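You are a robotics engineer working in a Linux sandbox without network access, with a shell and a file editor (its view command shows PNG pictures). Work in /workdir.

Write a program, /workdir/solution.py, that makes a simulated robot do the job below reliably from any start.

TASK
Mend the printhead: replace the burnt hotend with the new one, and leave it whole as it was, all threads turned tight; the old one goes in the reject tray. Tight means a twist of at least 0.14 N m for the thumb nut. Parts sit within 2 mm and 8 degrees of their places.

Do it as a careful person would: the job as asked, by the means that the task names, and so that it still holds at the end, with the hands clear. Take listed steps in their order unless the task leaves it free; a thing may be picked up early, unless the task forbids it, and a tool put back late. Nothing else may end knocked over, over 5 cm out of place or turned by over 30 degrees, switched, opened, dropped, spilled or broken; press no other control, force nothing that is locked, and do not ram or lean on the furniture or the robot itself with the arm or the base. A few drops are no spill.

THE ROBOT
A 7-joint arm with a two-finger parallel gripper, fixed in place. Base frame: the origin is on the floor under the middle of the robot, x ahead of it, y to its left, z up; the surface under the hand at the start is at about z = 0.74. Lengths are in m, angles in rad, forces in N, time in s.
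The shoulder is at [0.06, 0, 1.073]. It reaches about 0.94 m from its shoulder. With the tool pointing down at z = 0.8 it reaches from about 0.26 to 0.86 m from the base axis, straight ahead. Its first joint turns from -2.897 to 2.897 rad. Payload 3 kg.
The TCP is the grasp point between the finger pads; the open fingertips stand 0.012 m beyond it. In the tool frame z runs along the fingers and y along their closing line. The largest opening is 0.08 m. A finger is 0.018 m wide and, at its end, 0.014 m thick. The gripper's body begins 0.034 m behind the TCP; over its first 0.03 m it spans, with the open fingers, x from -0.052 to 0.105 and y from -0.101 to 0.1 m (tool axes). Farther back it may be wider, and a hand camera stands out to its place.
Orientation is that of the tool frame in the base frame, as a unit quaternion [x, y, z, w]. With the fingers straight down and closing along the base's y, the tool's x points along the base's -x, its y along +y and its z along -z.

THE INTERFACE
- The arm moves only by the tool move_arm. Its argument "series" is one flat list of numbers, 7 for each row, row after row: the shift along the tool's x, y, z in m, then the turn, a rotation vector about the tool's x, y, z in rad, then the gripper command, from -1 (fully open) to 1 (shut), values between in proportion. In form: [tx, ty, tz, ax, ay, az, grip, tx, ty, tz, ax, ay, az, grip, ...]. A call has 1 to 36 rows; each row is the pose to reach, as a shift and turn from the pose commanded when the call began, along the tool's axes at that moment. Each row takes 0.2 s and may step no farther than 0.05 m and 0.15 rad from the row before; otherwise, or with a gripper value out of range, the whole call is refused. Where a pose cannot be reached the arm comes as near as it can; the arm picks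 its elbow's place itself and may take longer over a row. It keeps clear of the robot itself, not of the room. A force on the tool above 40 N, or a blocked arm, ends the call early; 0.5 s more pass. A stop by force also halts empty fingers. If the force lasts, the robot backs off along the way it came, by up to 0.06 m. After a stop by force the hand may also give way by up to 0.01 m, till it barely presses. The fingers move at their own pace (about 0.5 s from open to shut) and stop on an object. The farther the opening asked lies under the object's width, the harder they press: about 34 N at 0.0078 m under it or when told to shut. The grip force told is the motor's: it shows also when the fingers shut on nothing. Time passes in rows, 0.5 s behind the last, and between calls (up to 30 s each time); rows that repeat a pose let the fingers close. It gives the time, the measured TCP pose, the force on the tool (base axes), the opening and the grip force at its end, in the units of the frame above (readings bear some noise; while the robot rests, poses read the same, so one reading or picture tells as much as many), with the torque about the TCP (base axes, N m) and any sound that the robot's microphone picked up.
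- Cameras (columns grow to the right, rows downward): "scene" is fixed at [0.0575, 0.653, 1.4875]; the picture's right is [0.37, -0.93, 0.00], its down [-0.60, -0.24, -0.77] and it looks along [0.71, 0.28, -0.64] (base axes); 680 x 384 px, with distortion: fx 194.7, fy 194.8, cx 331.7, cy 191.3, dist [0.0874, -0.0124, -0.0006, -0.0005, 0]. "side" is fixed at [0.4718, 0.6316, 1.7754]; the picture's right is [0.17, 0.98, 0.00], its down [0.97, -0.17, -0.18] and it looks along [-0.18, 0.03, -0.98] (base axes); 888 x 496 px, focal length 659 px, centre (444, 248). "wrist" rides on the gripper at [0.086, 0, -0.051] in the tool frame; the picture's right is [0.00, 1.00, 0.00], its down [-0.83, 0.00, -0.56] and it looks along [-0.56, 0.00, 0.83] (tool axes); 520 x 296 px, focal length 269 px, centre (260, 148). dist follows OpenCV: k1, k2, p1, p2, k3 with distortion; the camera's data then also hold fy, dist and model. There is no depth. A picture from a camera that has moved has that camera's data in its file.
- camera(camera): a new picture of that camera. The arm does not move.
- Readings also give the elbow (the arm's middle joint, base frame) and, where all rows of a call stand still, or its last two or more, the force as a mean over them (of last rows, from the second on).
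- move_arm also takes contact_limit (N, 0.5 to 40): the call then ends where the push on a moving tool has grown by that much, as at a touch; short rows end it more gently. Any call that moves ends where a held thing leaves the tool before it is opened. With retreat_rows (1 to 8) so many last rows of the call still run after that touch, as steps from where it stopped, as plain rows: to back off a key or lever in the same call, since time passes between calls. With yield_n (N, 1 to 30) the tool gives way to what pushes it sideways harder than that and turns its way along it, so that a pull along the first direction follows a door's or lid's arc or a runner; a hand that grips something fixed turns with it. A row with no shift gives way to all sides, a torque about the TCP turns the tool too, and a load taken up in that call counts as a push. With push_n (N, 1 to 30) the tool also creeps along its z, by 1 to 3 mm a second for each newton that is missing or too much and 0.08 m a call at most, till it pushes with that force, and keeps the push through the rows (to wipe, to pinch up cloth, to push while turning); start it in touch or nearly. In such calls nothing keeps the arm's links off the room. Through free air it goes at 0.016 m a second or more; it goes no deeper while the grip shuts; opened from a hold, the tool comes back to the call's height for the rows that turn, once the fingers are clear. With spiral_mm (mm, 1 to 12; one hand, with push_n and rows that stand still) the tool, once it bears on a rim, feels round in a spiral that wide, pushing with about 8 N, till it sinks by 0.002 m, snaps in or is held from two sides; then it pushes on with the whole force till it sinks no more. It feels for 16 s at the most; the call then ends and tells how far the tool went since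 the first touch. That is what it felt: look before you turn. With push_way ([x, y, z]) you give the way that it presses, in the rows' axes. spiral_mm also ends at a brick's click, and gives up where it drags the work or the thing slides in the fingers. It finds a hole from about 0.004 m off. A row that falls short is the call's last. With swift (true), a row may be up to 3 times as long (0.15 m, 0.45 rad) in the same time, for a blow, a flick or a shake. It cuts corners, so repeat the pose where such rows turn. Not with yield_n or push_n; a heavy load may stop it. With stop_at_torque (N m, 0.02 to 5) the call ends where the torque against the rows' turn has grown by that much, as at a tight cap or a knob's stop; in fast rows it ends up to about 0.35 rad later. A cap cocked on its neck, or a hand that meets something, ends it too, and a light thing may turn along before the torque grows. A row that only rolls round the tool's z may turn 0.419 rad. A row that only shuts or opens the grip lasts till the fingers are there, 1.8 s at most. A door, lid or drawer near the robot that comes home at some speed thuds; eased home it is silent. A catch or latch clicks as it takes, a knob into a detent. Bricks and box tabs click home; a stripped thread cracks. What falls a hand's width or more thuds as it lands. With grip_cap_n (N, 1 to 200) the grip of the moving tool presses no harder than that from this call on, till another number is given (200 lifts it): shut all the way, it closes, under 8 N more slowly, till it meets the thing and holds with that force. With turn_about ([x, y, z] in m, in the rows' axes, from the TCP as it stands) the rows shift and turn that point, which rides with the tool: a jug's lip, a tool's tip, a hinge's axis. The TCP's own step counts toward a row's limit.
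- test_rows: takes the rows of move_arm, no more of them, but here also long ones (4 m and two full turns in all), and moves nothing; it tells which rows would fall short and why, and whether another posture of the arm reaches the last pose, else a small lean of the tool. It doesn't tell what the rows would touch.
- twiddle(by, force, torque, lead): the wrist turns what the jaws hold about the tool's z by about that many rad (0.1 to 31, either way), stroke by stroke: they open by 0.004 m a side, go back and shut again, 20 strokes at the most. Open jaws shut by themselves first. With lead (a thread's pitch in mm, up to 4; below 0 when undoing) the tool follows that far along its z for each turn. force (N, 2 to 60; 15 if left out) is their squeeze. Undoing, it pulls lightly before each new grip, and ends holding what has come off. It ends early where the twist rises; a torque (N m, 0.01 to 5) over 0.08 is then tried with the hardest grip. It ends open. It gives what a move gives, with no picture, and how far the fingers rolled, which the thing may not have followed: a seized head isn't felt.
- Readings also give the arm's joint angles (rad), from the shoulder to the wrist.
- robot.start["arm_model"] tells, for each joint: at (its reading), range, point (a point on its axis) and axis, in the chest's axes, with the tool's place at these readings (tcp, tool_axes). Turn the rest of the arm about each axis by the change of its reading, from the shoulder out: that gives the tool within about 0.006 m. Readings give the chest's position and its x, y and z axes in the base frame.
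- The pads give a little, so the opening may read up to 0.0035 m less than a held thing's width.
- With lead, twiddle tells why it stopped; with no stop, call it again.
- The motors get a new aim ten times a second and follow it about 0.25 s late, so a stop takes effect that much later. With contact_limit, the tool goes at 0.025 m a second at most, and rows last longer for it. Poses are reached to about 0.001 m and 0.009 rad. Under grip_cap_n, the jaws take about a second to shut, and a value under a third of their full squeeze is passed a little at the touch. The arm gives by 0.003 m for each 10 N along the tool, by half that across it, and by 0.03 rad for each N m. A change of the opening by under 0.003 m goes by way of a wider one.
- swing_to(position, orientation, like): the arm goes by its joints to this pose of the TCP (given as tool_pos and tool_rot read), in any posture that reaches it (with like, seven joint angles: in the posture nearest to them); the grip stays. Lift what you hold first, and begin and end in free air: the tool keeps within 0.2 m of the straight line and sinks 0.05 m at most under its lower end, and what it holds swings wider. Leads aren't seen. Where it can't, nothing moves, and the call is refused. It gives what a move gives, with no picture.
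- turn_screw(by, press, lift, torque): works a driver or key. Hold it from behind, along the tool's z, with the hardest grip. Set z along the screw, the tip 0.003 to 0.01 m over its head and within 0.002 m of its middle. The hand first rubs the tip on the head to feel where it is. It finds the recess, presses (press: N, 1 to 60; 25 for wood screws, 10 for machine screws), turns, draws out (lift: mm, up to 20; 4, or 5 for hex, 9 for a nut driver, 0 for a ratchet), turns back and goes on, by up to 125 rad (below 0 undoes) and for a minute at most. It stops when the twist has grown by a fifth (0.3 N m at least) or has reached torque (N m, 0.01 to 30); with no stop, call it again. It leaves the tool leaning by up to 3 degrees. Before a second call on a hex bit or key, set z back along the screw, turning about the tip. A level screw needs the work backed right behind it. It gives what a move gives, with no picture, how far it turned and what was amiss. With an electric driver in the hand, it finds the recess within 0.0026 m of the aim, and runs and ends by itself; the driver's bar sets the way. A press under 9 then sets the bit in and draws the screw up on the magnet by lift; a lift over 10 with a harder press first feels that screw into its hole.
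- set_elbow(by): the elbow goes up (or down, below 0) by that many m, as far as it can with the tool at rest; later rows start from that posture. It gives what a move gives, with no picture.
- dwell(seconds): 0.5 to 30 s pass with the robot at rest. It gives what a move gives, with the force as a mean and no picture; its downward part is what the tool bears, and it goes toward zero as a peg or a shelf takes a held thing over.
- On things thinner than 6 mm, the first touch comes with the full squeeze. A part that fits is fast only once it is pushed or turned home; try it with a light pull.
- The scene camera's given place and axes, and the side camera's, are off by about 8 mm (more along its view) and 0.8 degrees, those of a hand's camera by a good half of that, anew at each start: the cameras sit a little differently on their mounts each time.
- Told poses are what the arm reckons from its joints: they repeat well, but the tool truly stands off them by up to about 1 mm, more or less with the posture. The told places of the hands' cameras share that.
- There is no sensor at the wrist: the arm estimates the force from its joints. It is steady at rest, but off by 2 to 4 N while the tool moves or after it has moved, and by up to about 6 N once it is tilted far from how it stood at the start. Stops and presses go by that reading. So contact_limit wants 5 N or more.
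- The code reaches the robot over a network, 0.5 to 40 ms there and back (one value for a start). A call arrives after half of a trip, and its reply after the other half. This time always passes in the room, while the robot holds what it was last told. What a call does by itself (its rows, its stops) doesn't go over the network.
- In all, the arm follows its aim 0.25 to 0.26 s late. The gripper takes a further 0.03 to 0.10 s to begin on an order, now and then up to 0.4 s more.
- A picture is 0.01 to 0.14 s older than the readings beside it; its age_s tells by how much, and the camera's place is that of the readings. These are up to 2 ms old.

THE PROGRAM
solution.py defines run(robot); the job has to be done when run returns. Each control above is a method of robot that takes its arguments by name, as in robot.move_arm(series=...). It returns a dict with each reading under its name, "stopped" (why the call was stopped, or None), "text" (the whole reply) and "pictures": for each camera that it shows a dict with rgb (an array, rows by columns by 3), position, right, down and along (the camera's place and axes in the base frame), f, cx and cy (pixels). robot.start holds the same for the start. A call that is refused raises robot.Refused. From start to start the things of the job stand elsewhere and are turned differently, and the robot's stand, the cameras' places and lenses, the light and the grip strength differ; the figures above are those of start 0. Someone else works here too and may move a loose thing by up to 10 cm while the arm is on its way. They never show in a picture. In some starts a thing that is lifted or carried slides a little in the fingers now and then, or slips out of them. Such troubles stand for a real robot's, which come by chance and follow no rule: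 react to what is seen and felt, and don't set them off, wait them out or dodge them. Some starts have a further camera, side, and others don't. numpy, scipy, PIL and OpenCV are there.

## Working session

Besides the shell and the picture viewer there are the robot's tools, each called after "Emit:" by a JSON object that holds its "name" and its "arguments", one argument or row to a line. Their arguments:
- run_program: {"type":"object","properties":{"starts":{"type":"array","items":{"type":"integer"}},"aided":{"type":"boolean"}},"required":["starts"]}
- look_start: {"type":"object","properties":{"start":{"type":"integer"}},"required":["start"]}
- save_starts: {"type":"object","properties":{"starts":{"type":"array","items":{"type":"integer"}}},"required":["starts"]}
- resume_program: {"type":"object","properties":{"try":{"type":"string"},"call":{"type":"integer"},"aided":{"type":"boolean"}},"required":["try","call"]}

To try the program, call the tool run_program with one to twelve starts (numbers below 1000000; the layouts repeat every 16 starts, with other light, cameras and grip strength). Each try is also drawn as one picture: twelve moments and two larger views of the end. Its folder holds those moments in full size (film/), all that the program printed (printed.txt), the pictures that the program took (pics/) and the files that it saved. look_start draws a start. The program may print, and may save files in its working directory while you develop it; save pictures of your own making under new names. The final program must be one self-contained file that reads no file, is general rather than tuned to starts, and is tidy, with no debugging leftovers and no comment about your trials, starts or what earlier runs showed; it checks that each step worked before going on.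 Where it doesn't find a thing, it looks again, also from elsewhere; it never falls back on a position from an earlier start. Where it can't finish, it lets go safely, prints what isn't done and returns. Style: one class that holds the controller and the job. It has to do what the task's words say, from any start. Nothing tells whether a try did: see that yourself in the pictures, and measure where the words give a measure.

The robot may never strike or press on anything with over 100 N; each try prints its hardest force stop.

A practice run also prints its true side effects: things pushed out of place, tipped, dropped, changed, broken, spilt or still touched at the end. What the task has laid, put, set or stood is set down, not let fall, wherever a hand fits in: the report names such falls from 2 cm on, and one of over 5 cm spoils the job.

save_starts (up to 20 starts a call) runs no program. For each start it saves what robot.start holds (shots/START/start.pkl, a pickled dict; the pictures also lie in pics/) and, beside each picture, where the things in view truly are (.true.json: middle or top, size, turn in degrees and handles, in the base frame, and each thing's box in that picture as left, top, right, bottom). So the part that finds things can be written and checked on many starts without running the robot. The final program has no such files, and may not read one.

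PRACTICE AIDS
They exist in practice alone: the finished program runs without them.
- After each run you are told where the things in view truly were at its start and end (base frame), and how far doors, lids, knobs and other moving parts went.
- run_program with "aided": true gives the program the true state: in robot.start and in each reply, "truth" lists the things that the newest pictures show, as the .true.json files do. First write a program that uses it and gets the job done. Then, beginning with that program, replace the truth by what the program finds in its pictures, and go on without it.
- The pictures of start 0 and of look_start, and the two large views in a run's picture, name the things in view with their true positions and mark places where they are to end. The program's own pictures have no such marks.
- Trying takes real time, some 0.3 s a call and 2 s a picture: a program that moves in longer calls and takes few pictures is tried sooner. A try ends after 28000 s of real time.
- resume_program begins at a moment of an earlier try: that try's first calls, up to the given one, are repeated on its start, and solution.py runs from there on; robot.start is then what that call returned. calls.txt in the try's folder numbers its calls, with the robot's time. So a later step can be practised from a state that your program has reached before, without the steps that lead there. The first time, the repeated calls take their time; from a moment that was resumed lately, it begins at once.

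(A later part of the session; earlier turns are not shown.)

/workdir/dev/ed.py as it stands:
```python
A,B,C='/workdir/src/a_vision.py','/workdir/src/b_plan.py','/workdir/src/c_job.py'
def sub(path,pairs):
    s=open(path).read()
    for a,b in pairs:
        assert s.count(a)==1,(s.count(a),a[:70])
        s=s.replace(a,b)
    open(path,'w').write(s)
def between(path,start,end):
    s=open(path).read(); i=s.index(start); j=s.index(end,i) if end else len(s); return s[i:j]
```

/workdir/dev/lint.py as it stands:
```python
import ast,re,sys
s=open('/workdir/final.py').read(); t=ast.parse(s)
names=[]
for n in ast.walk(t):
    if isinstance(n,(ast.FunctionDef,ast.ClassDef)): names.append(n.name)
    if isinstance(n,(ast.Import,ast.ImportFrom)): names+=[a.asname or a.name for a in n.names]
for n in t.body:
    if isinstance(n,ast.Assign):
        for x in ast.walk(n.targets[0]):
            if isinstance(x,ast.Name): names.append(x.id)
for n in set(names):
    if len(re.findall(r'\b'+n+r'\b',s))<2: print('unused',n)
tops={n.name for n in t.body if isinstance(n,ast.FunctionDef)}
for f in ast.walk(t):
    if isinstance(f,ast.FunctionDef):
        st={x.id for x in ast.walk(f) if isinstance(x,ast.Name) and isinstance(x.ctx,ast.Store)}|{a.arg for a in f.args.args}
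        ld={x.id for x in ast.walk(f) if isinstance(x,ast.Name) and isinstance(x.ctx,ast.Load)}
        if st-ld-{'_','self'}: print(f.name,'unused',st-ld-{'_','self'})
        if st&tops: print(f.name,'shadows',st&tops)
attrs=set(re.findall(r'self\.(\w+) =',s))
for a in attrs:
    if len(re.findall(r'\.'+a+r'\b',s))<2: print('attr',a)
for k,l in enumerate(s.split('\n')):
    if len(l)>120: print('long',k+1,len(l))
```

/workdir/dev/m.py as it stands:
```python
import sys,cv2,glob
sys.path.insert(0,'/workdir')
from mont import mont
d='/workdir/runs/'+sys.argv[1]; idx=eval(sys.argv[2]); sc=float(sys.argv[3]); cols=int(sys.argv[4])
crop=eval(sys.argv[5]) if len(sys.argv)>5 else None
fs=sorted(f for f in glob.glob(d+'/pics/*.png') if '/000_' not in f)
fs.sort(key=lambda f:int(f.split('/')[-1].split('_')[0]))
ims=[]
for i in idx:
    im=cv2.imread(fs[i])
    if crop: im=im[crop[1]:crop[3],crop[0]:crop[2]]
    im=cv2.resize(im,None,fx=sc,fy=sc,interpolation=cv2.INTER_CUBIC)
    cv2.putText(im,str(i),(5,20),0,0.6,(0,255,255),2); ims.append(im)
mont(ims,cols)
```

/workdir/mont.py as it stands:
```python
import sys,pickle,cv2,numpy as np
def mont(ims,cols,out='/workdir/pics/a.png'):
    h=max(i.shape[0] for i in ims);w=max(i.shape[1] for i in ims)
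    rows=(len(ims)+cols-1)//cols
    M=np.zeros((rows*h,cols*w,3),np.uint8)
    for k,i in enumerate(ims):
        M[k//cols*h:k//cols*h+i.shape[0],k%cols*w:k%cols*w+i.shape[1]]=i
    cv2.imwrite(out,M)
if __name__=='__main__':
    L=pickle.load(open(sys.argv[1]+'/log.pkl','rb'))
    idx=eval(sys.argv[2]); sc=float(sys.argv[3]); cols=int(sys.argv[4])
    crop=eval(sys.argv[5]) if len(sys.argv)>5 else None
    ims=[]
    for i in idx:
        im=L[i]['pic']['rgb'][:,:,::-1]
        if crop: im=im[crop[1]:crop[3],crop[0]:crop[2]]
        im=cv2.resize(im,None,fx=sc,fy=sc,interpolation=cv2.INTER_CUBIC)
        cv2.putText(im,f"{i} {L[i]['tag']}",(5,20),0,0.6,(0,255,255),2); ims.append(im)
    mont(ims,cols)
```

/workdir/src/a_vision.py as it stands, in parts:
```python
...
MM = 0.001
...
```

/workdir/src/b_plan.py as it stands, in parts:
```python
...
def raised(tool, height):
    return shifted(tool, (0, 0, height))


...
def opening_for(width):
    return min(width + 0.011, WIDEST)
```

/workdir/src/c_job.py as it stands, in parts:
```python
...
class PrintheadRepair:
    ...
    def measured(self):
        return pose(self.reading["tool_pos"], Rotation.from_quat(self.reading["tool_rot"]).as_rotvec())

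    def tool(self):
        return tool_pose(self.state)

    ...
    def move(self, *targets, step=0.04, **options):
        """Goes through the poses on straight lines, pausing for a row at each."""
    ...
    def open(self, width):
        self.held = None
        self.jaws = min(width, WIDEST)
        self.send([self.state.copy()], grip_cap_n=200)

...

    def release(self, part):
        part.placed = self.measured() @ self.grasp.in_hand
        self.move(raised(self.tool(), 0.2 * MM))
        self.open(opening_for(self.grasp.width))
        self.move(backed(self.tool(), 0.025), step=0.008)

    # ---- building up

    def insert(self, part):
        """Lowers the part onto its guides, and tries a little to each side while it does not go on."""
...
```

View /workdir/pics/a.png

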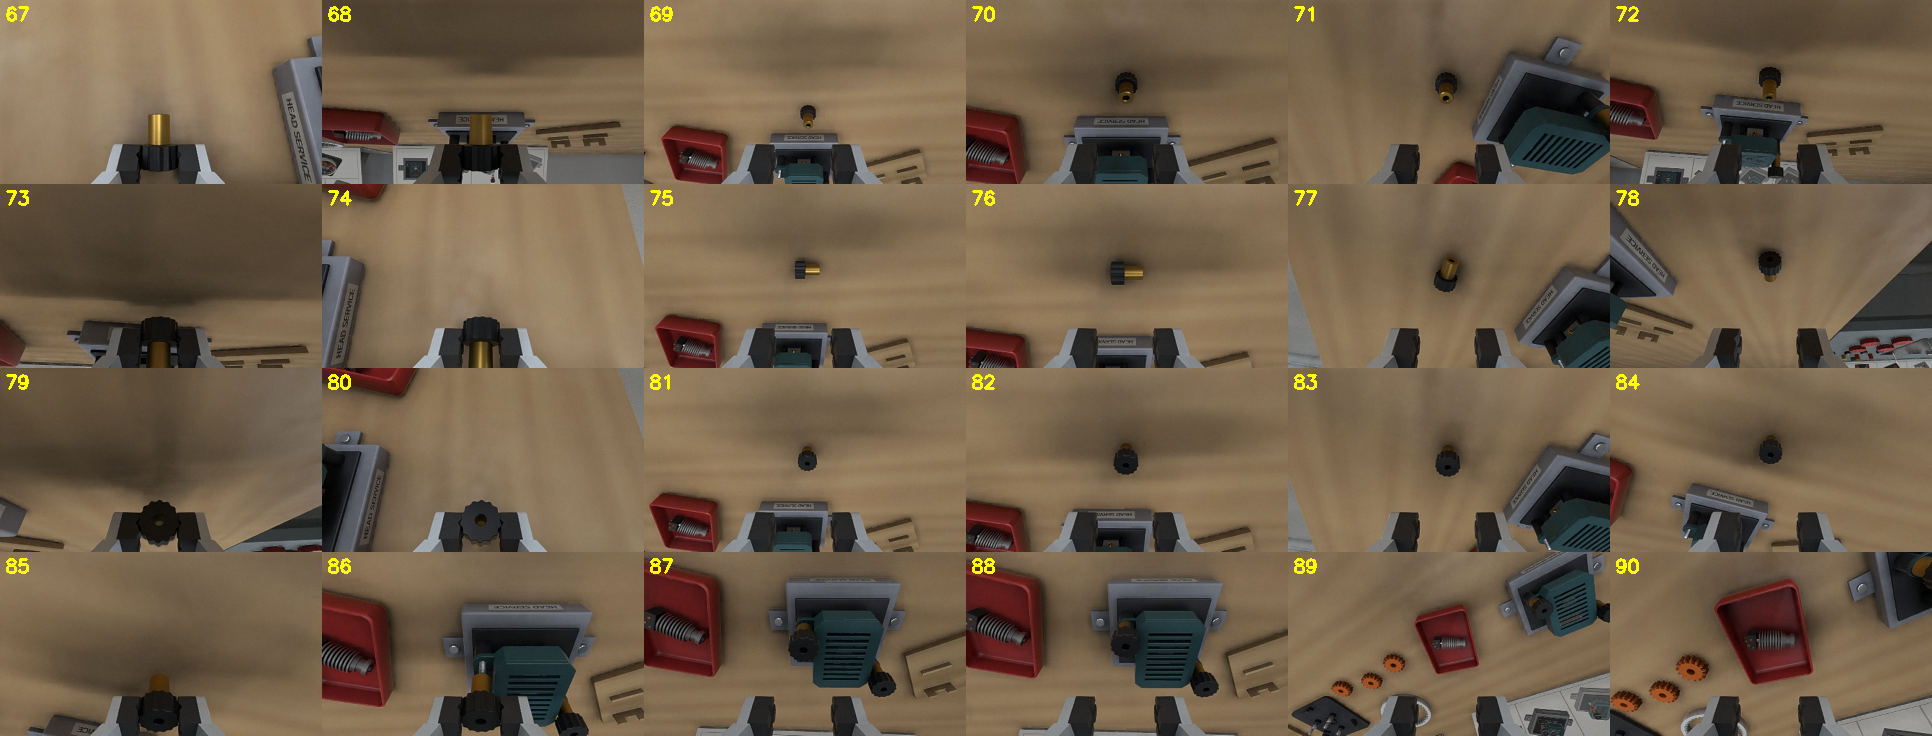

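```bash
cd /workdir && python3 dev/m.py 029_start207 "list(range(55,70))" 0.72 5; awk '/camera/{n++; print n-1, $0}' runs/029_start207/calls.txt | sed -n 55,75p; sed -n 478,545p runs/029_start207/calls.txt | tr '\n' ';'
```

```text
54 385 616.3 s camera
55 395 630.2 s camera
56 473 753.0 s camera
57 476 757.6 s camera
58 487 774.8 s camera
59 489 780.3 s camera
60 497 796.2 s camera
61 504 806.1 s camera
62 506 813.4 s camera
63 513 826.8 s camera
64 515 828.5 s camera
65 517 831.3 s camera
66 520 840.4 s camera
67 530 855.9 s camera
68 532 862.4 s camera
69 539 873.6 s camera
70 541 875.5 s camera
71 543 878.3 s camera
72 546 893.0 s camera
73 554 904.6 s camera
74 556 910.2 s camera
478 761.5 s move_arm;479 763.4 s move_arm;480 765.1 s move_arm;481 766.9 s move_arm;482 768.8 s move_arm;483 770.3 s move_arm;484 771.8 s move_arm;485 773.0 s move_arm;486 774.8 s move_arm;487 774.8 s camera;488 780.3 s move_arm;489 780.3 s camera;490 783.3 s move_arm;491 785.9 s move_arm;492 786.8 s move_arm;493 787.5 s move_arm;494 789.1 s set_elbow;495 795.5 s move_arm;496 796.2 s move_arm;497 796.2 s camera;498 797.4 s move_arm;499 800.1 s move_arm;500 801.6 s move_arm;501 803.1 s move_arm;502 804.3 s move_arm;503 806.0 s move_arm;504 806.1 s camera;505 813.4 s move_arm;506 813.4 s camera;507 816.3 s move_arm;508 818.4 s move_arm;509 819.4 s move_arm;510 820.3 s move_arm;511 821.8 s move_arm;512 826.7 s move_arm;513 826.8 s camera;514 828.5 s move_arm;515 828.5 s camera;516 831.3 s move_arm;517 831.3 s camera;518 839.7 s move_arm;519 840.4 s move_arm;520 840.4 s camera;521 841.6 s move_arm;522 844.3 s move_arm;523 846.2 s move_arm;524 848.0 s move_arm;525 849.9 s move_arm;526 851.4 s move_arm;527 852.9 s move_arm;528 854.1 s move_arm;529 855.9 s move_arm;530 855.9 s camera;531 862.4 s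 move_arm;532 862.4 s camera;533 865.4 s move_arm;534 867.6 s move_arm;535 868.5 s move_arm;536 869.7 s move_arm;537 871.2 s move_arm;538 873.6 s move_arm;539 873.6 s camera;540 875.5 s move_arm;541 875.5 s camera;542 878.3 s move_arm;543 878.3 s camera;544 892.2 s move_arm;545 892.9 s move_arm;
```

View /workdir/pics/a.png

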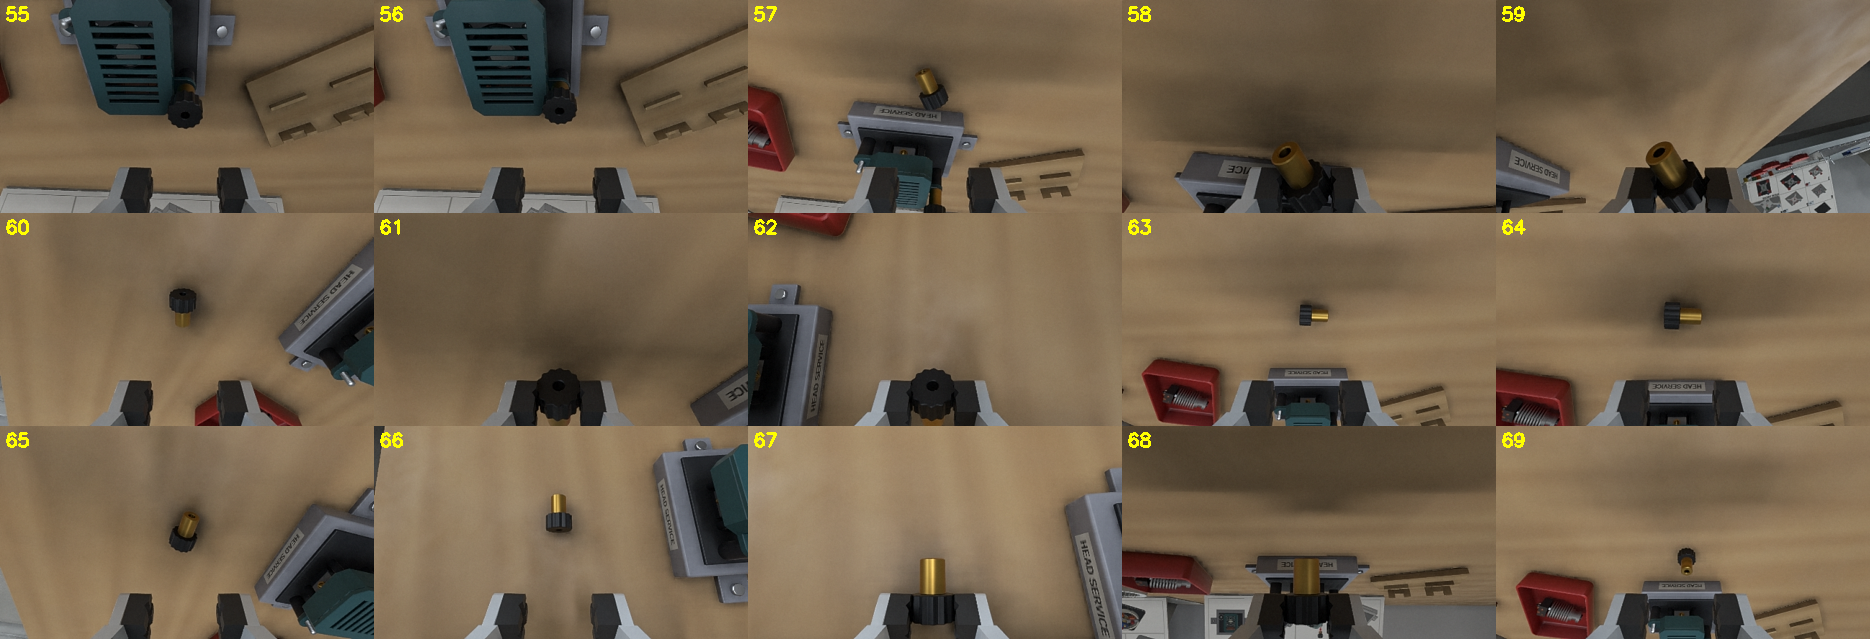

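```bash
cd /workdir && cat src/b_plan.py
```

```text
# ---------------------------------------------------------------- the arm and the hand

BENCH = 0.74
SHOULDER = np.array([0.06, 0.0, 1.073])
LONGEST = 0.715
WRIST_ROLL = (-3.35, 1.8)
TIP = 12.7 * MM
WIDEST = 0.08
DOWN = pose(turn=(0, np.pi, 0))
HALF_TURN = pose(turn=(0, 0, np.pi))
CAMERA = np.array([0.086, 0.0, -0.05])
SIGHT = np.array([-0.56, 0.0, 0.83])


def grid(*spans):
    return np.stack(np.meshgrid(*spans), -1).reshape(-1, len(spans))


def ring(radius, z):
    return [(radius * np.cos(a), radius * np.sin(a), z) for a in np.arange(0, 2 * np.pi, 0.2)]


HAND = MM * np.concatenate(
    [grid(np.linspace(-33, 33, 9), np.linspace(-103, 103, 25), [-34]),
     grid([-33, 33], np.linspace(-103, 103, 9), [-65, -100]), grid([-52], [-30, 0, 30], [-45, -100]),
     grid(np.linspace(40, 106, 9), np.linspace(-18, 18, 5), [-34]), grid([106], [-18, 18], [-75]),
     ring(90, -130), ring(90, -210)])


def finger_points(width, opening):
    """Points on the fingers' lower faces, over their whole way from the opening to the width."""
    across = np.linspace(-9 * MM, 9 * MM, 7)
    ends = grid(across, np.linspace(width / 2, opening / 2 + 14 * MM, 8), [TIP])
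    backs = grid(across, [opening / 2 + 14 * MM], np.linspace(-0.034, TIP, 9))
    backs[:, 1] += 0.4 * (TIP - backs[:, 2])
    finger = np.r_[ends, backs]
    return np.r_[finger, finger * [1, -1, 1]]


def tool_pose(state):
    """The pose for a state: position, yaw about the vertical, and tilt about the tool's x and y."""
    return pose(state[:3], (0, 0, state[3])) @ DOWN @ pose(turn=(state[4], state[5], 0))


def path_through(tools):
    """Closely spaced poses on the way through these."""
    states = [tool_state(tool) for tool in tools]
    return [tool_pose(state) for start, end in zip(states, states[1:]) for state in np.linspace(
        start, end, int(np.linalg.norm(end[:3] - start[:3]) / 0.01 + np.linalg.norm(end[3:] - start[3:]) / 0.1) + 2)]


def wrist_of(tool):
    return tool[:3, 3] - 0.207 * tool[:3, 2] - SHOULDER


def bearing_of(tool):
    wrist = wrist_of(tool)
    return np.arctan2(wrist[1], wrist[0])


def wrist_roll(tool):
    middle = np.mean(WRIST_ROLL)
    return middle + (bearing_of(tool) - heading(tool @ DOWN) - middle + np.pi) % (2 * np.pi) - np.pi


def tool_state(tool):
    yaw = bearing_of(tool) - wrist_roll(tool)
    tilt = cv2.Rodrigues((DOWN @ pose(turn=(0, 0, -yaw)) @ tool)[:3, :3].copy())[0].ravel()
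    return np.r_[tool[:3, 3], yaw, tilt[:2]]


def stretch_of(tool):
    """How far the arm has to stretch from its shoulder to its wrist."""
    wrist = wrist_of(tool)
    along = wrist @ tool[:3, 2]
    return np.hypot(along, np.linalg.norm(wrist - along * tool[:3, 2]) - 0.088)


def reachable(tool, limit=LONGEST):
    return (stretch_of(tool) < limit and np.hypot(*wrist_of(tool)[:2]) > 0.3
            and WRIST_ROLL[0] < wrist_roll(tool) < WRIST_ROLL[1])


def drawn_in(tool):
    """The pose moved towards the robot, to where the hand can take any turn."""
    outward = (tool[:3, 3] - SHOULDER) * [1, 1, 0]
    return shifted(tool, -unit(outward) * max(0.0, np.linalg.norm(outward) - 0.6))


def lean_of(tool):
    return np.arccos(np.clip(-tool[2, 2], -1, 1))


def count_near(tool, others, within):
    return sum(distance(tool, other) < within and angle_between(tool, other) < 0.25 for other in others)


def backed(tool, length):
    return tool @ pose((0, 0, -length))


def raised(tool, height):
    return shifted(tool, (0, 0, height))


# ---------------------------------------------------------------- the height map, in the head's frame

MAP_X = np.arange(-450, 450) * MM
MAP_Y = np.arange(-400, 350) * MM


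def map_cells(points):
    columns = np.clip(np.round((points[..., 0] - MAP_X[0]) / MM).astype(int), 0, len(MAP_X) - 1)
    rows = np.clip(np.round((points[..., 1] - MAP_Y[0]) / MM).astype(int), 0, len(MAP_Y) - 1)
    return rows, columns


def disc(radius):
    return cv2.getStructuringElement(cv2.MORPH_ELLIPSE, (2 * radius + 1,) * 2)


def chart_bench(views, head, things):
    """Heights of all but the known things: none on bare wood, a slope for the leaflet, a step elsewhere."""
    points = apply(head, grid(MAP_X, MAP_Y, [0.0])).reshape(len(MAP_Y), len(MAP_X), 3)
    bare = np.zeros(points.shape[:2], bool)
    paper = np.zeros_like(bare)
    for view in views:
        known, covered = silhouettes(view, things, 4), silhouettes(view, view.fingers, 5)
        wood = cv2.morphologyEx(((view.labels == WOOD) | known).astype(np.uint8), cv2.MORPH_CLOSE, disc(1))
        sheet = cv2.morphologyEx(((view.labels == STEEL) & ~known & ~covered).astype(np.uint8),
                                 cv2.MORPH_OPEN, disc(3))
        pixels = project(view, points).astype(np.float32)
        bare |= cv2.remap(cv2.erode(wood * ~covered, disc(1)), pixels, None, cv2.INTER_NEAREST) > 0
        paper |= cv2.remap(sheet, pixels, None, cv2.INTER_NEAREST) > 0
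    behind = np.maximum.accumulate(paper & (MAP_Y > 0.03)[:, None], axis=0).astype(np.uint8)
    behind = cv2.morphologyEx(behind, cv2.MORPH_CLOSE, np.ones((1, 121), np.uint8))
    return np.maximum(~bare * 0.028, np.minimum(2 * MM * behind.cumsum(0), 0.28)).astype(np.float32)


def add_things(bench, head, things):
    heights = np.zeros_like(bench)
    solids = [apply(inverse(head) @ placed, solid.corners) for model, placed in things for solid in model.solids]
    for corners in sorted(solids, key=lambda corners: corners[:, 2].max()):
        hull = cv2.convexHull(np.stack(map_cells(corners)[::-1], 1).astype(np.int32))
        cv2.fillConvexPoly(heights, hull, float(corners[:, 2].max()))
    lean, heights = cv2.erode(heights, disc(1)), np.maximum(heights, bench)
    return Record(back=inverse(head), lean=lean, exact=heights, tight=cv2.dilate(heights, disc(1)),
                  snug=cv2.dilate(heights, disc(3)), wide=cv2.dilate(heights, disc(5)))


def gap(ground, heights, tool, points):
    """The least height of the tool's points above one of the ground's maps."""
    local = apply(ground.back @ tool, points)
    return (local[:, 2] - heights[map_cells(local)]).min()


# ---------------------------------------------------------------- finding a part that may lie any way up

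DIRECTIONS = np.array([(np.sqrt(1 - z * z) * np.cos(2.4 * k), np.sqrt(1 - z * z) * np.sin(2.4 * k), z)
                       for k, z in enumerate(np.linspace(-0.997, 0.997, 300))], np.float32)
SAMPLES = 64
# For each round of the search: blur in pixels, poses kept, variants for each, and their spread in degrees and mm.
ROUNDS = [(4, 1500, 8, 25, 6), (4, 1000, 8, 20, 4), (4, 800, 10, 14, 3), (3, 600, 12, 12, 2.5), (2, 400, 16, 9, 2),
          (2, 300, 16, 7, 1.5), (1, 200, 20, 5, 1.2), (1, 150, 20, 4, 1), (0, 100, 30, 3, 0.7), (0, 80, 30, 2, 0.5)]


def thinned(values):
    return values[np.linspace(0, len(values) - 1, SAMPLES).astype(int)]


def aspects_of(model):
    """What the model shows from each direction: points on its edges, a step along these, and points on its faces."""
    radius = np.linalg.norm(model.corners - model.middle, axis=1).max()
    square, rows = grid(*[np.linspace(-radius, radius, 40)] * 2), []
    colours = np.array([solid.colour for solid in model.solids])
    for direction in DIRECTIONS:
        eye = model.middle + 0.17 * direction
        rays = unit(model.middle + square @ np.linalg.svd(direction[None])[2][1:] - eye)
        _, enter, leave = cast(model, eye, rays)
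        depths = np.where(leave > enter, enter, np.inf)
        shown, hits = edges_towards(model, eye), np.flatnonzero(np.isfinite(depths).any(1))
        edges, faces = thinned(shown), thinned(hits)
        points = [model.points[edges], model.points[edges] + MM * model.tangents[edges],
                  eye + rays[faces] * depths[faces].min(1, keepdims=True)]
        rows.append((np.concatenate(points) - model.middle, colours[depths[faces].argmin(1)], len(shown), len(hits)))
    points, colours, lengths, areas = map(np.array, zip(*rows))
    return Record(points=points.astype(np.float32), colours=colours,
                  lengths=np.sqrt(lengths / lengths.mean()), areas=areas / areas.mean())


def evidence_maps(view, others, blur):
    """What speaks for each colour, and then for each direction of an edge, at each pixel."""
    fresh, labels = unexplained(view, others), view.labels
    maps = [np.where(labels == WOOD, -1.0, 0.0)]
    maps += [np.select([fresh == colour, labels == colour, labels == WOOD, (labels == STEEL) & (colour == BLACK)],
                       [1.0, 0.2, -0.9, 0.0], -0.5) for colour in range(WOOD, STEEL + 1)]
    edges = np.array([cv2.dilate(layer, disc(blur)) for layer in view.edges])
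    maps = [cv2.GaussianBlur(layer, (0, 0), 0.5 + 0.7 * blur) for layer in [*maps, *edges - np.roll(edges, 2, 0) / 2]]
    return np.pad(maps * ~silhouettes(view, view.fingers, 3), ((0, 0), (1, 1), (1, 1))).astype(np.float32)


def evidence_for(view, maps, aspects, axes, middles):
    """How well the view bears out each of many poses, given by their axes and the places of the model's middle."""
    axes = (view.pose[:3, :3].T @ axes).astype(np.float32)
    middles = apply(inverse(view.pose), middles).astype(np.float32)[:, None]
    aspect = ((middles @ axes)[:, 0] @ DIRECTIONS.T).argmin(1)
    local = aspects.points[aspect] @ axes.transpose(0, 2, 1) + middles
    pixels = local[..., :2] / np.maximum(local[..., 2:], 0.005) * view.focal + (view.centre + 1.5).astype(np.float32)
    edges, ahead, faces = np.split(pixels, 3, 1)
    layers = STEEL + 1 + direction_bins((ahead - edges)[..., ::-1] * np.float32([1, -1]))

    def mean(layer, points):
        columns, rows = (np.clip(points[..., k], 0, maps.shape[2 - k] - 1).astype(int) for k in (0, 1))
        return maps[layer, rows, columns].mean(1)

    return (mean(layers, edges) * aspects.lengths[aspect]
            + mean(aspects.colours[aspect], faces) * aspects.areas[aspect])


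def misfit(ground, model, axes, middles):
    """For each of many poses, how far the model would sink into the ground or float above it."""
    local = thinned(model.points - model.middle) @ (ground.back[:3, :3] @ axes).transpose(0, 2, 1)
    local += apply(ground.back, middles)[:, None]
    gaps = local[..., 2] - ground.lean[map_cells(local)]
    return 150 * np.clip(-2 * MM - gaps, 0, 0.01).mean(1) + 10 * np.maximum(0, gaps.min(1) - 4 * MM)


def likely_poses(views, part, others, ground, near):
    """Distinct poses near the point that the views bear out best, found by letting random ones climb."""
    model, chance = part.model, np.random.default_rng(int(views[-1].image.sum()))
    aspects = aspects_of(build(model.solids + FINS, 1.0) if part.rolls else model)
    maps = {blur: [evidence_maps(view, others, blur) for view in views] for blur in {row[0] for row in ROUNDS}}

    def rate(blur):
        count = len(axes) // 3000 + 1
        return np.concatenate([
            np.mean([evidence_for(*seen, aspects, *batch) for seen in zip(views, maps[blur])], axis=0)
            - misfit(ground, model, *batch)
            for batch in zip(np.array_split(axes, count), np.array_split(middles, count))])

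    axes = Rotation.from_quat(chance.normal(size=(60000, 4))).as_matrix()
    middles = np.r_[near[:2], BENCH + 0.04] + chance.uniform(-1, 1, (len(axes), 3)) * (0.045, 0.045, 0.036)
    scores = rate(ROUNDS[0][0])
    for blur, kept, variants, turn, shift in ROUNDS:
        parents = np.repeat(np.argsort(-scores)[:kept], variants)
        steps = chance.normal(size=(len(parents), 6)) * chance.uniform(0.2, 1.2, (len(parents), 1))
        steps[::variants] = 0
        axes = Rotation.from_rotvec(steps[:, 3:] * turn * DEG).as_matrix() @ axes[parents]
        middles = middles[parents] + steps[:, :3] * shift * MM
        scores = rate(blur)
        best = scores.reshape(kept, variants).argmax(1) + np.arange(kept) * variants
        axes, middles, scores = axes[best], middles[best], scores[best]
    poses = []
    for k in np.argsort(-scores):
        placed = pose(middles[k], Rotation.from_matrix(axes[k]).as_rotvec()) @ pose(-model.middle)
        if not any(count_near(placed @ twin, poses, 3 * MM) for twin in part.twins):
            poses.append(placed)
    return poses[:12]


def clearest(views, part, starts, others):
    """The pose, refined from one of the starts, that best fits the edges, colours and shades seen, and its support.

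    Small differences in shade count for nothing, and a tie goes to the more upright pose.
    """
    fits = [refine(views, part.model, start, (3, 3, 3, 10, 10, 10), others, (5, 4, 3, 2, 1.5)) for start in starts]
    most = max(support for _, support in fits)
    poses, supports = map(np.array, zip(*[fit for fit in fits if fit[1] > most - 0.2]))
    colours = np.mean([[agreement(view, part, placed, others) for placed in poses] for view in views], axis=0)
    shades = np.mean([blotchiness(view, part.model, poses) for view in views], axis=0)
    best = np.argmax(supports + colours - np.maximum(shades, 1.07) + 0.02 * poses[:, 2, 2])
    return poses[best], supports[best]


def find_pose(views, part, others, ground, near):
    """The part's pose near the point and its support, from a first view and two close ones."""
    placed, _ = clearest(views[-2:], part, likely_poses(views, part, others, ground, near), others)
    middle = part.model.middle
    return clearest(views[-2:], part, [placed @ pose(middle) @ lie @ pose(-middle) for lie in part.lies], others)


# ---------------------------------------------------------------- the parts and the ways to hold them

X, Y, Z = np.eye(3)
THREAD_PITCH = 0.8 * MM
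THREAD_LENGTH = 4.9 * MM
TIGHT = 0.26
# The offsets in mm at which a part is offered to its guides, one after the other.
AIMS = [(0, 0), (0, -0.7), (0, 0.7), (0.7, 0), (-0.7, 0), (0, -1.4), (0, 1.4), (1.3, 0), (-1.3, 0)]


def turns(axis, count, whole=2 * np.pi):
    return [pose(turn=np.eye(3)[axis] * whole * k / count) for k in range(count)]


def pinch(centre, axis, width, depths, flat=True, cost=0.0):
    """A way to grip, in mm: where, the closing line, and how far beyond that point the fingertips may go."""
    return Record(centre=np.multiply(centre, MM), axis=np.asarray(axis, float), width=width * MM,
                  depths=np.multiply(depths, MM), flat=flat, cost=cost)


def round_pinches(centre, axis, width, depths, cost=0.0):
    return [pinch(centre, turn[:3, 0], width, depths, False, cost) for turn in turns(axis, 24, np.pi)]


def make_part(name, model, colour, seat, grip, width, squeeze, entry, pinches, lies, topples, twins,
              across=np.pi / 2, short=0.0, shallower=0.0, forward=0.6, spins=1, rolls=False, length=1.0, clarity=0.62):
    """A part of the head, in mm.

    grip is where the fingertips go on it, and across the hand's yaw there; in the head they stay
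    shallower by so much. It is aimed forward of its seat, meets its guides entry above it, and is let
    go short above it. lies are the ways that it may lie, and twins the turns that leave its shape the
    same. topples are the leans in degrees beyond which it falls on its side and on its top; it stands
    length times as firmly along its x. clarity is the share of its edges that a picture must bear out.
    Its stances are the turns in which it may be set down.
    """
    tool = pose(np.multiply(grip, MM) + [0, 0, TIP], (0, 0, across)) @ DOWN
    return Record(name=name, model=model, colour=colour, seat=pose(np.multiply(seat, MM)), grip=tool,
                  width=width * MM, squeeze=squeeze, entry=entry * MM, short=short * MM, forward=forward * MM,
                  shallower=shallower * MM, pinches=pinches, lies=lies, topples=np.multiply(topples, DEG),
                  twins=twins, stances=twins, spins=turns(2, spins), rolls=rolls, length=length, clarity=clarity,
                  placed=None, seated=False, sure=False)


def make_nut(name, stud):
    pinches = round_pinches((0, 0, 23), 2, 21.4, (8, 6, 4.5)) + round_pinches((0, 0, 19), 2, 21.4, (4.5,), 1)
    pinches.append(pinch((0, 0, 14.25), Z, 28.5, (4, 1), cost=1))
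    return make_part(name, NUT, BLACK, seat=(*stud, 46.4), grip=(0, 0, 16.8), width=21.4, squeeze=20, entry=10.6,
                     pinches=pinches, lies=[np.eye(4), pose(turn=77 * DEG * X), pose(turn=np.pi * X)],
                     topples=(16, 118), twins=turns(2, 12), short=THREAD_LENGTH / MM, spins=12)


def make_cowl():
    pinches = [pinch((0, offset, 9.5), X, 52.8, (4, 0), cost=abs(offset) / 10) for offset in (0, 5, -5)]
    pinches += [pinch((offset, 0, 9.5), Y, 73.8, (4, 0), cost=1.5) for offset in (0, 11, -11)]
    return make_part("cowl", COWL, TEAL, seat=(0, 0, 42), grip=(0, 0, 5.3), width=52.8, squeeze=20, entry=15,
                     pinches=pinches, lies=turns(0, 2), topples=(55, 95), twins=turns(2, 2), clarity=0.85)


def make_fan():
    pinches = [pinch(5 * Z + offset * np.cross(axis, Z), axis, 39.6, (2.5, 0, -3), cost=abs(offset) / 30)
               for axis in (X, Y) for offset in (0, 14, -14)]
    pinches.append(pinch((0, 0, 5), Z, 10, (2.5, 0)))
    return make_part("fan", FAN, BLACK, seat=(0, -7, 47.3), grip=(0, 0, 2.5), width=39.6, squeeze=18, entry=6.7,
                     pinches=pinches, lies=turns(0, 4), topples=(65, 101), twins=turns(2, 4))


def make_clamp():
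    pinches = [pinch((0, 0, 6.5), X, 43.8, (3, 0, -3))]
    pinches += [pinch((offset, 0, 6.5), axis, width, (3, 0, -3), cost=abs(offset) / 30)
                for offset in (2.5, 15, -15) for axis, width in ((Y, 11.8), (Z, 13))]
    return make_part("clamp", CLAMP, ORANGE, seat=(0, 21, 37), grip=(2.5, 0, 8), width=11.8, squeeze=18, entry=10.4,
                     pinches=pinches, lies=turns(0, 4), topples=(30, 120), twins=turns(2, 2),
                     across=0.0, short=2.8, shallower=2.4, length=3.7)


def make_hotend(name, model, colour):
    pinches = [pinch((0, -0.9, 0), Y, 62.2, (5, 2.5, -4.3), cost=0.6)]
    pinches += [pinch((0, offset, 0), axis, width, (3, 0), cost=cost)
                for offset, cost in ((-21.5, 0.4), (-26.5, 0.8)) for axis, width in ((X, 20), (Z, 15.6))]
    for offset, width in ((-5, 22), (3, 22), (10, 22), (16, 22), (23.5, 16)):
        pinches += round_pinches((0, offset, 0), 1, width, (4, 2.5), abs(offset + 5) / 30)
    return make_part(name, model, colour, seat=(0, 0, 36), grip=(0, -5, -3.2), width=22, squeeze=32, entry=6,
                     pinches=pinches, lies=turns(1, 6, np.pi), topples=(30, 180), twins=turns(1, 2),
                     forward=0.1, rolls=True)


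def lowest(model, placed):
    return apply(placed, model.corners)[:, 2].min()


def rests_of(model, lies, floors, count=24):
    """The model in each of its lies, at several yaws, with its lowest point on each floor."""
    turned = [spin @ lie for lie in lies for spin in turns(2, count)]
    return [raised(rest, floor - lowest(model, rest)) for floor in floors for rest in turned]


def usual_grasps(part, placed):
    """The grips in which the part, standing at that pose, can go into the head or come out of it."""
    lift = part.shallower if part.seated else 0.0
    grips = [(pose(turn=(0, roll * DEG, 0)) @ spin @ raised(part.grip, lift) @ flip, abs(roll) / 20)
             for roll in (0, 6, -6, 12, -12)[:5 if part.rolls else 1]
             for spin in part.spins for flip in (np.eye(4), HALF_TURN)]
    return [Record(tool=placed @ grip, in_hand=inverse(grip), width=part.width,
                   opening=opening_for(part.width), cost=cost, usual=True, balked=0.0) for grip, cost in grips]


def other_grasps(part):
    """Any grips on the part where it lies, the most promising first; flat or long sides turn square to the pads."""
    ways = []
    for hold in part.pinches:
        axis = part.placed[:3, :3] @ hold.axis
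        slope, level = np.arcsin(np.clip(axis[2], -1, 1)), unit(axis * [1, 1, 0])
        slopes = [slope] if abs(slope) < 30 * DEG else []
        if hold.flat:
            slopes += [value * DEG for value in (0, 15, -15)
                       if 3 < abs(slope / DEG - value) < 30 and value * slope >= 0]
        lines = [level * np.cos(value) + (0, 0, np.sin(value)) for value in slopes]
        skews = (0, 6, -6, 12, -12) if hold.width > 0.03 else (0, 12, -12, 24, -24)
        ways += [(hold.cost + 0.5 * rank + 3 * abs(line[2]) + 0.02 * abs(pitch) + 0.04 * abs(skew) + 0.1 * abs(slide)
                  + (6 - play) / 6, hold, axis, line, skew * DEG, sign, pitch * DEG, slide * MM, depth, play * MM)
                 for line, skew, sign, pitch, slide, (rank, depth), play in product(
                     lines, skews, SIDES, (-20, -10, 0, 12, 24, 32, 40, 47), (0, 4, -4) if hold.flat else (0,),
                     enumerate(hold.depths), (5.5, 3))]
    for cost, hold, axis, line, skew, sign, pitch, slide, depth, play in sorted(ways, key=lambda way: way[0]):
        centre, line = apply(part.placed, hold.centre), apply(pose(turn=(0, 0, skew)), line)
        tool, along = pose(centre), unit(line * line[2] - [0, 0, 1])
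        tool[:3, :3] = np.c_[np.cross(sign * line, along), sign * line, along]
        tool = tool @ pose(turn=(0, pitch, 0))
        tool = tool @ pose((slide, 0, depth - TIP + hold.width / 2 * abs(axis @ tool[:3, 2])))
        if abs(slide) + hold.width / 2 * abs(axis @ tool[:3, 0]) > 9 * MM or not reachable(tool):
            continue
        x, y, z = apply(inverse(tool) @ part.placed, part.model.points).T
        between = y[(np.abs(x) < 10.5 * MM) & (z < TIP)]
        if len(between) and np.ptp(between) + 2 * play < WIDEST:
            tool = tool @ pose((0, (between.min() + between.max()) / 2, 0))
            squared = pose(centre, np.cross(axis, line) * (hold.flat or part.rolls)) @ pose(-centre) @ part.placed
            yield Record(tool=tool, in_hand=inverse(tool) @ squared, width=min(hold.width, np.ptp(between)),
                         opening=np.ptp(between) + 2 * play, cost=cost, usual=False, balked=0.0)


TILTS = grid(np.arange(-15, 16, 5), np.arange(-40, 56, 5)) * DEG
UPWARDS = np.array([tool_pose([0, 0, 0, 0, *tilt])[2, :3] for tilt in TILTS])


def part_lean(part, ups):
    """How far the part leans, as it bears on its toppling, given the upward directions in its own frame."""
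    return np.arccos(np.clip(unit(ups / [part.length, 1, 1])[..., 2], -1, 1))


def stance_costs(part, grasp):
    """For each tilt of the hand, how badly it suits to set the part down upright; endless where it can't."""
    bottom = (apply(grasp.in_hand, part.model.corners) @ UPWARDS.T).min(0)
    fingers = (finger_points(grasp.width, grasp.width + 0.01) @ UPWARDS.T).min(0)
    clear = (fingers > bottom + 1.5 * MM) & ((HAND @ UPWARDS.T).min(0) > bottom + 5 * MM)
    ups = np.array([UPWARDS @ (grasp.in_hand @ stance)[:3, :3] for stance in part.stances])
    costs = np.arccos(np.clip(ups[..., 2], -1, 1)) + np.searchsorted(part.topples, part_lean(part, ups))
    return np.where(clear, 6 * costs.min(0) + np.linalg.norm(TILTS, axis=1), np.inf)


def opening_for(width):
    return min(width + 0.011, WIDEST)
```

```bash
cd /workdir && cat build.sh; ls dev; for n in 540 542 550 557 559 566 573 583 585; do ls runs/029_start207/pics/${n}_wrist.json 2>/dev/null; done; ls runs/029_start207/pics/*.json | sed -n 56,76p; cat $(ls runs/029_start207/pics/*.json | sed -n 63p)
```

```text
#!/bin/bash
cd /workdir
cat src/a_vision.py src/b_plan.py src/c_job.py > final.py
if [ "$1" = final ]; then cp final.py solution.py; else cat final.py dev/rec.py > solution.py; fi
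python3 -c "import solution"
base.py
cal.pkl
cal2.pkl
ds.py
e1.py
e10.py
e2.py
e3.py
e4.py
e5.py
e6.py
e7.py
e8.py
e9.py
ed.py
g0.py
g1.pkl
g1.py
g2.pkl
g2.py
g3.pkl
g3.py
g4.py
geo.py
lg.py
lint.py
lost.py
m.py
orth.py
rec.py
res.py
sw.py
t1.py
t10.py
t11.py
t12.py
t13.py
t14.py
t15.py
t16.py
t17.py
t18.py
t19.py
t2.py
t20.py
t21.py
t22.py
t23.py
t3.py
t4.py
t5.pkl
t5.py
t6.py
t7.py
t8.py
t9.py
things.pkl
tk.py
vis.py
x1.py
x2.py
x3.py
runs/029_start207/pics/415_wrist.json
runs/029_start207/pics/427_wrist.json
runs/029_start207/pics/429_wrist.json
runs/029_start207/pics/439_wrist.json
runs/029_start207/pics/521_wrist.json
runs/029_start207/pics/524_wrist.json
runs/029_start207/pics/535_wrist.json
runs/029_start207/pics/537_wrist.json
runs/029_start207/pics/546_wrist.json
runs/029_start207/pics/553_wrist.json
runs/029_start207/pics/555_wrist.json
runs/029_start207/pics/563_wrist.json
runs/029_start207/pics/565_wrist.json
runs/029_start207/pics/567_wrist.json
runs/029_start207/pics/570_wrist.json
runs/029_start207/pics/580_wrist.json
runs/029_start207/pics/582_wrist.json
runs/029_start207/pics/590_wrist.json
runs/029_start207/pics/592_wrist.json
runs/029_start207/pics/594_wrist.json
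runs/029_start207/pics/597_wrist.json
{"position": [0.5225, 0.3883, 0.8054], "right": [-0.647, -0.7204, 0.2497], "down": [-0.2292, 0.4961, 0.8375], "along": [-0.7272, 0.4846, -0.486], "f": 268.7, "cx": 260.0, "cy": 148.0, "age_s": 0.092}
```

```bash
cd /workdir && cp solution.py keep_final_029.py && cat > solution.py <<'EOF'
import numpy as np
from scipy.spatial.transform import Rotation


def show(name, r):
    R = Rotation.from_quat(r["tool_rot"]).as_matrix()
    p = np.array(r["tool_pos"])
    ends = [p + R @ (x, s * (r["width"] / 2 + t), 0.0127) for x in (-0.009, 0.009) for s in (-1, 1) for t in (0, 0.014)]
    print(name, "pos", p.round(4), "zrow", R[2].round(3), "width", r["width"], "force", r["contact_force"],
          "lowest finger corner", round(min(e[2] for e in ends), 4), "stopped", r.get("stopped"))


def run(robot):
    show("start", robot.start)
    robot.camera(camera="wrist")
    show("opened", robot.move_arm(series=[0, 0, 0, 0, 0, 0, 1 - 2 * 0.0324 / 0.08], grip_cap_n=200))
    robot.camera(camera="wrist")
EOF
```

```text
(no output)
```

Emit:
{"name": "resume_program", "arguments": {
  "try": "029_start207",
  "call": 492
}}

```text
start 207: the program ran to its end; ended at 788 s after 3 calls; force stops 1, the hardest at 40 N; side effects: none; picture: runs/030_start207/film.png
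truly, at the start (base frame, m): new hotend middle [0.437, 0.669, 0.751], turned -123.0 degrees; hotend clamp middle [0.526, 0.611, 0.783], turned -45.0 degrees; cooling fan middle [0.506, 0.591, 0.792], turned -45.0 degrees; slatted cowl middle [0.511, 0.596, 0.791], turned -45.0 degrees; thumb nut middle [0.503, 0.637, 0.8], turned -45.0 degrees; thumb nut middle [0.52, 0.555, 0.8], turned -45.0 degrees; burnt hotend middle [0.511, 0.596, 0.776], turned -45.0 degrees; head tray top [0.631, 0.469, 0.744], turned -149.0 degrees; reject tray middle [0.631, 0.469, 0.752], turned -149.0 degrees
truly, at the end (base frame, m): new hotend middle [0.511, 0.596, 0.776], turned -45.0 degrees; hotend clamp middle [0.526, 0.611, 0.783], turned -45.0 degrees; cooling fan middle [0.506, 0.591, 0.792], turned -45.0 degrees; slatted cowl middle [0.512, 0.596, 0.791], turned -45.0 degrees; thumb nut middle [0.503, 0.637, 0.8], turned 140.0 degrees; thumb nut middle [0.444, 0.45, 0.75], turned -112.0 degrees; burnt hotend middle [0.632, 0.469, 0.755], turned 15.0 degrees; head tray top [0.631, 0.469, 0.744], turned -149.0 degrees; reject tray middle [0.631, 0.469, 0.752], turned -149.0 degrees; planet gear middle [0.711, 0.378, 0.747], turned -11.0 degrees; hotend rest middle [0.433, 0.75, 0.752], turned -17.0 degrees; planet gear middle [0.774, 0.336, 0.747], turned -28.0 degrees; planet gear middle [0.817, 0.272, 0.747], turned -45.0 degrees; ring gear middle [0.866, 0.421, 0.747], turned -45.0 degrees
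start pos [0.4473 0.4531 0.7607] zrow [-0.42   0.25  -0.872] width 0.0232 force [0.0, 0.6, -1.5] lowest finger corner 0.7394 stopped None
opened pos [0.4459 0.4516 0.7621] zrow [-0.415  0.256 -0.873] width 0.032 force [0.4, 1.5, 0.1] lowest finger corner 0.7396 stopped stopped in row 1: the force on the tool passed its limit at 40 N (the readings are from after the stop); the commanded pose is now the measured one
```

```bash
cd /workdir && cp solution.py dev/probe207.py && cp keep_final_029.py solution.py && md5sum solution.py
```

```text
63585553f9e3253a4c0c73c4be8a2f23  solution.py
```

```bash
cd /workdir && md5sum solution.py keep_final_029.py && python3 - <<'EOF'
s = open('dev/probe207.py').read()
s = s[:s.index('def run(robot):')] + '''def run(robot):
    r = robot.start
    show("start", r)
    R = Rotation.from_quat(r["tool_rot"]).as_matrix()
    dip = (0.0324 - r["width"]) / 2 * abs(R[2, 1])
    up = [float(v) for v in R[2] * dip]
    show("raised", robot.move_arm(series=(up + [0, 0, 0, 1]) * 2))
    show("opened", robot.move_arm(series=[0, 0, 0, 0, 0, 0, 1 - 2 * 0.0324 / 0.08], grip_cap_n=200))
'''
open('solution.py', 'w').write(s)
EOF
```

```text
63585553f9e3253a4c0c73c4be8a2f23  solution.py
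63585553f9e3253a4c0c73c4be8a2f23  keep_final_029.py
```

Emit:
{"name": "resume_program", "arguments": {
  "try": "029_start207",
  "call": 492
}}

```text
start 207: the program ran to its end; ended at 789 s after 2 calls; force stops 0; side effects: none; picture: runs/031_start207/film.png
truly, at the start (base frame, m): new hotend middle [0.437, 0.669, 0.751], turned -123.0 degrees; hotend clamp middle [0.526, 0.611, 0.783], turned -45.0 degrees; cooling fan middle [0.506, 0.591, 0.792], turned -45.0 degrees; slatted cowl middle [0.511, 0.596, 0.791], turned -45.0 degrees; thumb nut middle [0.503, 0.637, 0.8], turned -45.0 degrees; thumb nut middle [0.52, 0.555, 0.8], turned -45.0 degrees; burnt hotend middle [0.511, 0.596, 0.776], turned -45.0 degrees; head tray top [0.631, 0.469, 0.744], turned -149.0 degrees; reject tray middle [0.631, 0.469, 0.752], turned -149.0 degrees
truly, at the end (base frame, m): new hotend middle [0.511, 0.596, 0.776], turned -45.0 degrees; hotend clamp middle [0.526, 0.611, 0.783], turned -45.0 degrees; cooling fan middle [0.506, 0.591, 0.792], turned -45.0 degrees; slatted cowl middle [0.512, 0.596, 0.791], turned -45.0 degrees; thumb nut middle [0.503, 0.637, 0.8], turned 140.0 degrees; thumb nut middle [0.447, 0.45, 0.75], turned -113.0 degrees; burnt hotend middle [0.632, 0.469, 0.755], turned 15.0 degrees; head tray top [0.631, 0.469, 0.744], turned -149.0 degrees; reject tray middle [0.631, 0.469, 0.752], turned -149.0 degrees; planet gear middle [0.711, 0.378, 0.747], turned -11.0 degrees; hotend rest middle [0.433, 0.75, 0.752], turned -17.0 degrees; planet gear middle [0.774, 0.336, 0.747], turned -28.0 degrees; planet gear middle [0.817, 0.272, 0.747], turned -45.0 degrees; ring gear middle [0.866, 0.421, 0.747], turned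 -45.0 degrees
start pos [0.4473 0.4531 0.7607] zrow [-0.42   0.25  -0.872] width 0.0232 force [0.0, 0.6, -1.5] lowest finger corner 0.7394 stopped None
raised pos [0.4474 0.4531 0.7621] zrow [-0.42   0.25  -0.872] width 0.0232 force [0.4, 1.3, -1.9] lowest finger corner 0.7408 stopped None
opened pos [0.4475 0.4531 0.7623] zrow [-0.42   0.25  -0.872] width 0.0322 force [0.8, 1.9, -0.9] lowest finger corner 0.7399 stopped None
```

```bash
cd /workdir && cp keep_final_029.py solution.py && md5sum solution.py
```

```text
63585553f9e3253a4c0c73c4be8a2f23  solution.py
```

```bash
cd /workdir && python3 - <<'EOF'
import sys
sys.path.insert(0, 'dev')
from ed import sub
sub('src/c_job.py', [('''    def release(self, part):
        part.placed = self.measured() @ self.grasp.in_hand
        self.move(raised(self.tool(), 0.2 * MM))
        self.open(opening_for(self.grasp.width))
''', '''    def release(self, part):
        """Lets go; a hand that leans sideways first rises by as much as its lower finger dips in opening."""
        part.placed = self.measured() @ self.grasp.in_hand
        opening = opening_for(self.grasp.width)
        dip = max(0.0, opening - self.reading["width"]) / 2 * abs(self.tool()[2, 1])
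        self.move(raised(self.tool(), dip + 0.2 * MM))
        self.open(opening)
''')])
EOF
./build.sh final && python3 dev/lint.py; diff keep_final_029.py solution.py; md5sum solution.py
```

```text
unused __init__
1646a1647
>         """Lets go; a hand that leans sideways first rises by as much as its lower finger dips in opening."""
1648,1649c1649,1652
<         self.move(raised(self.tool(), 0.2 * MM))
<         self.open(opening_for(self.grasp.width))
---
>         opening = opening_for(self.grasp.width)
>         dip = max(0.0, opening - self.reading["width"]) / 2 * abs(self.tool()[2, 1])
>         self.move(raised(self.tool(), dip + 0.2 * MM))
>         self.open(opening)
24197a1c8cb1317f32461639e12cc156  solution.py
```

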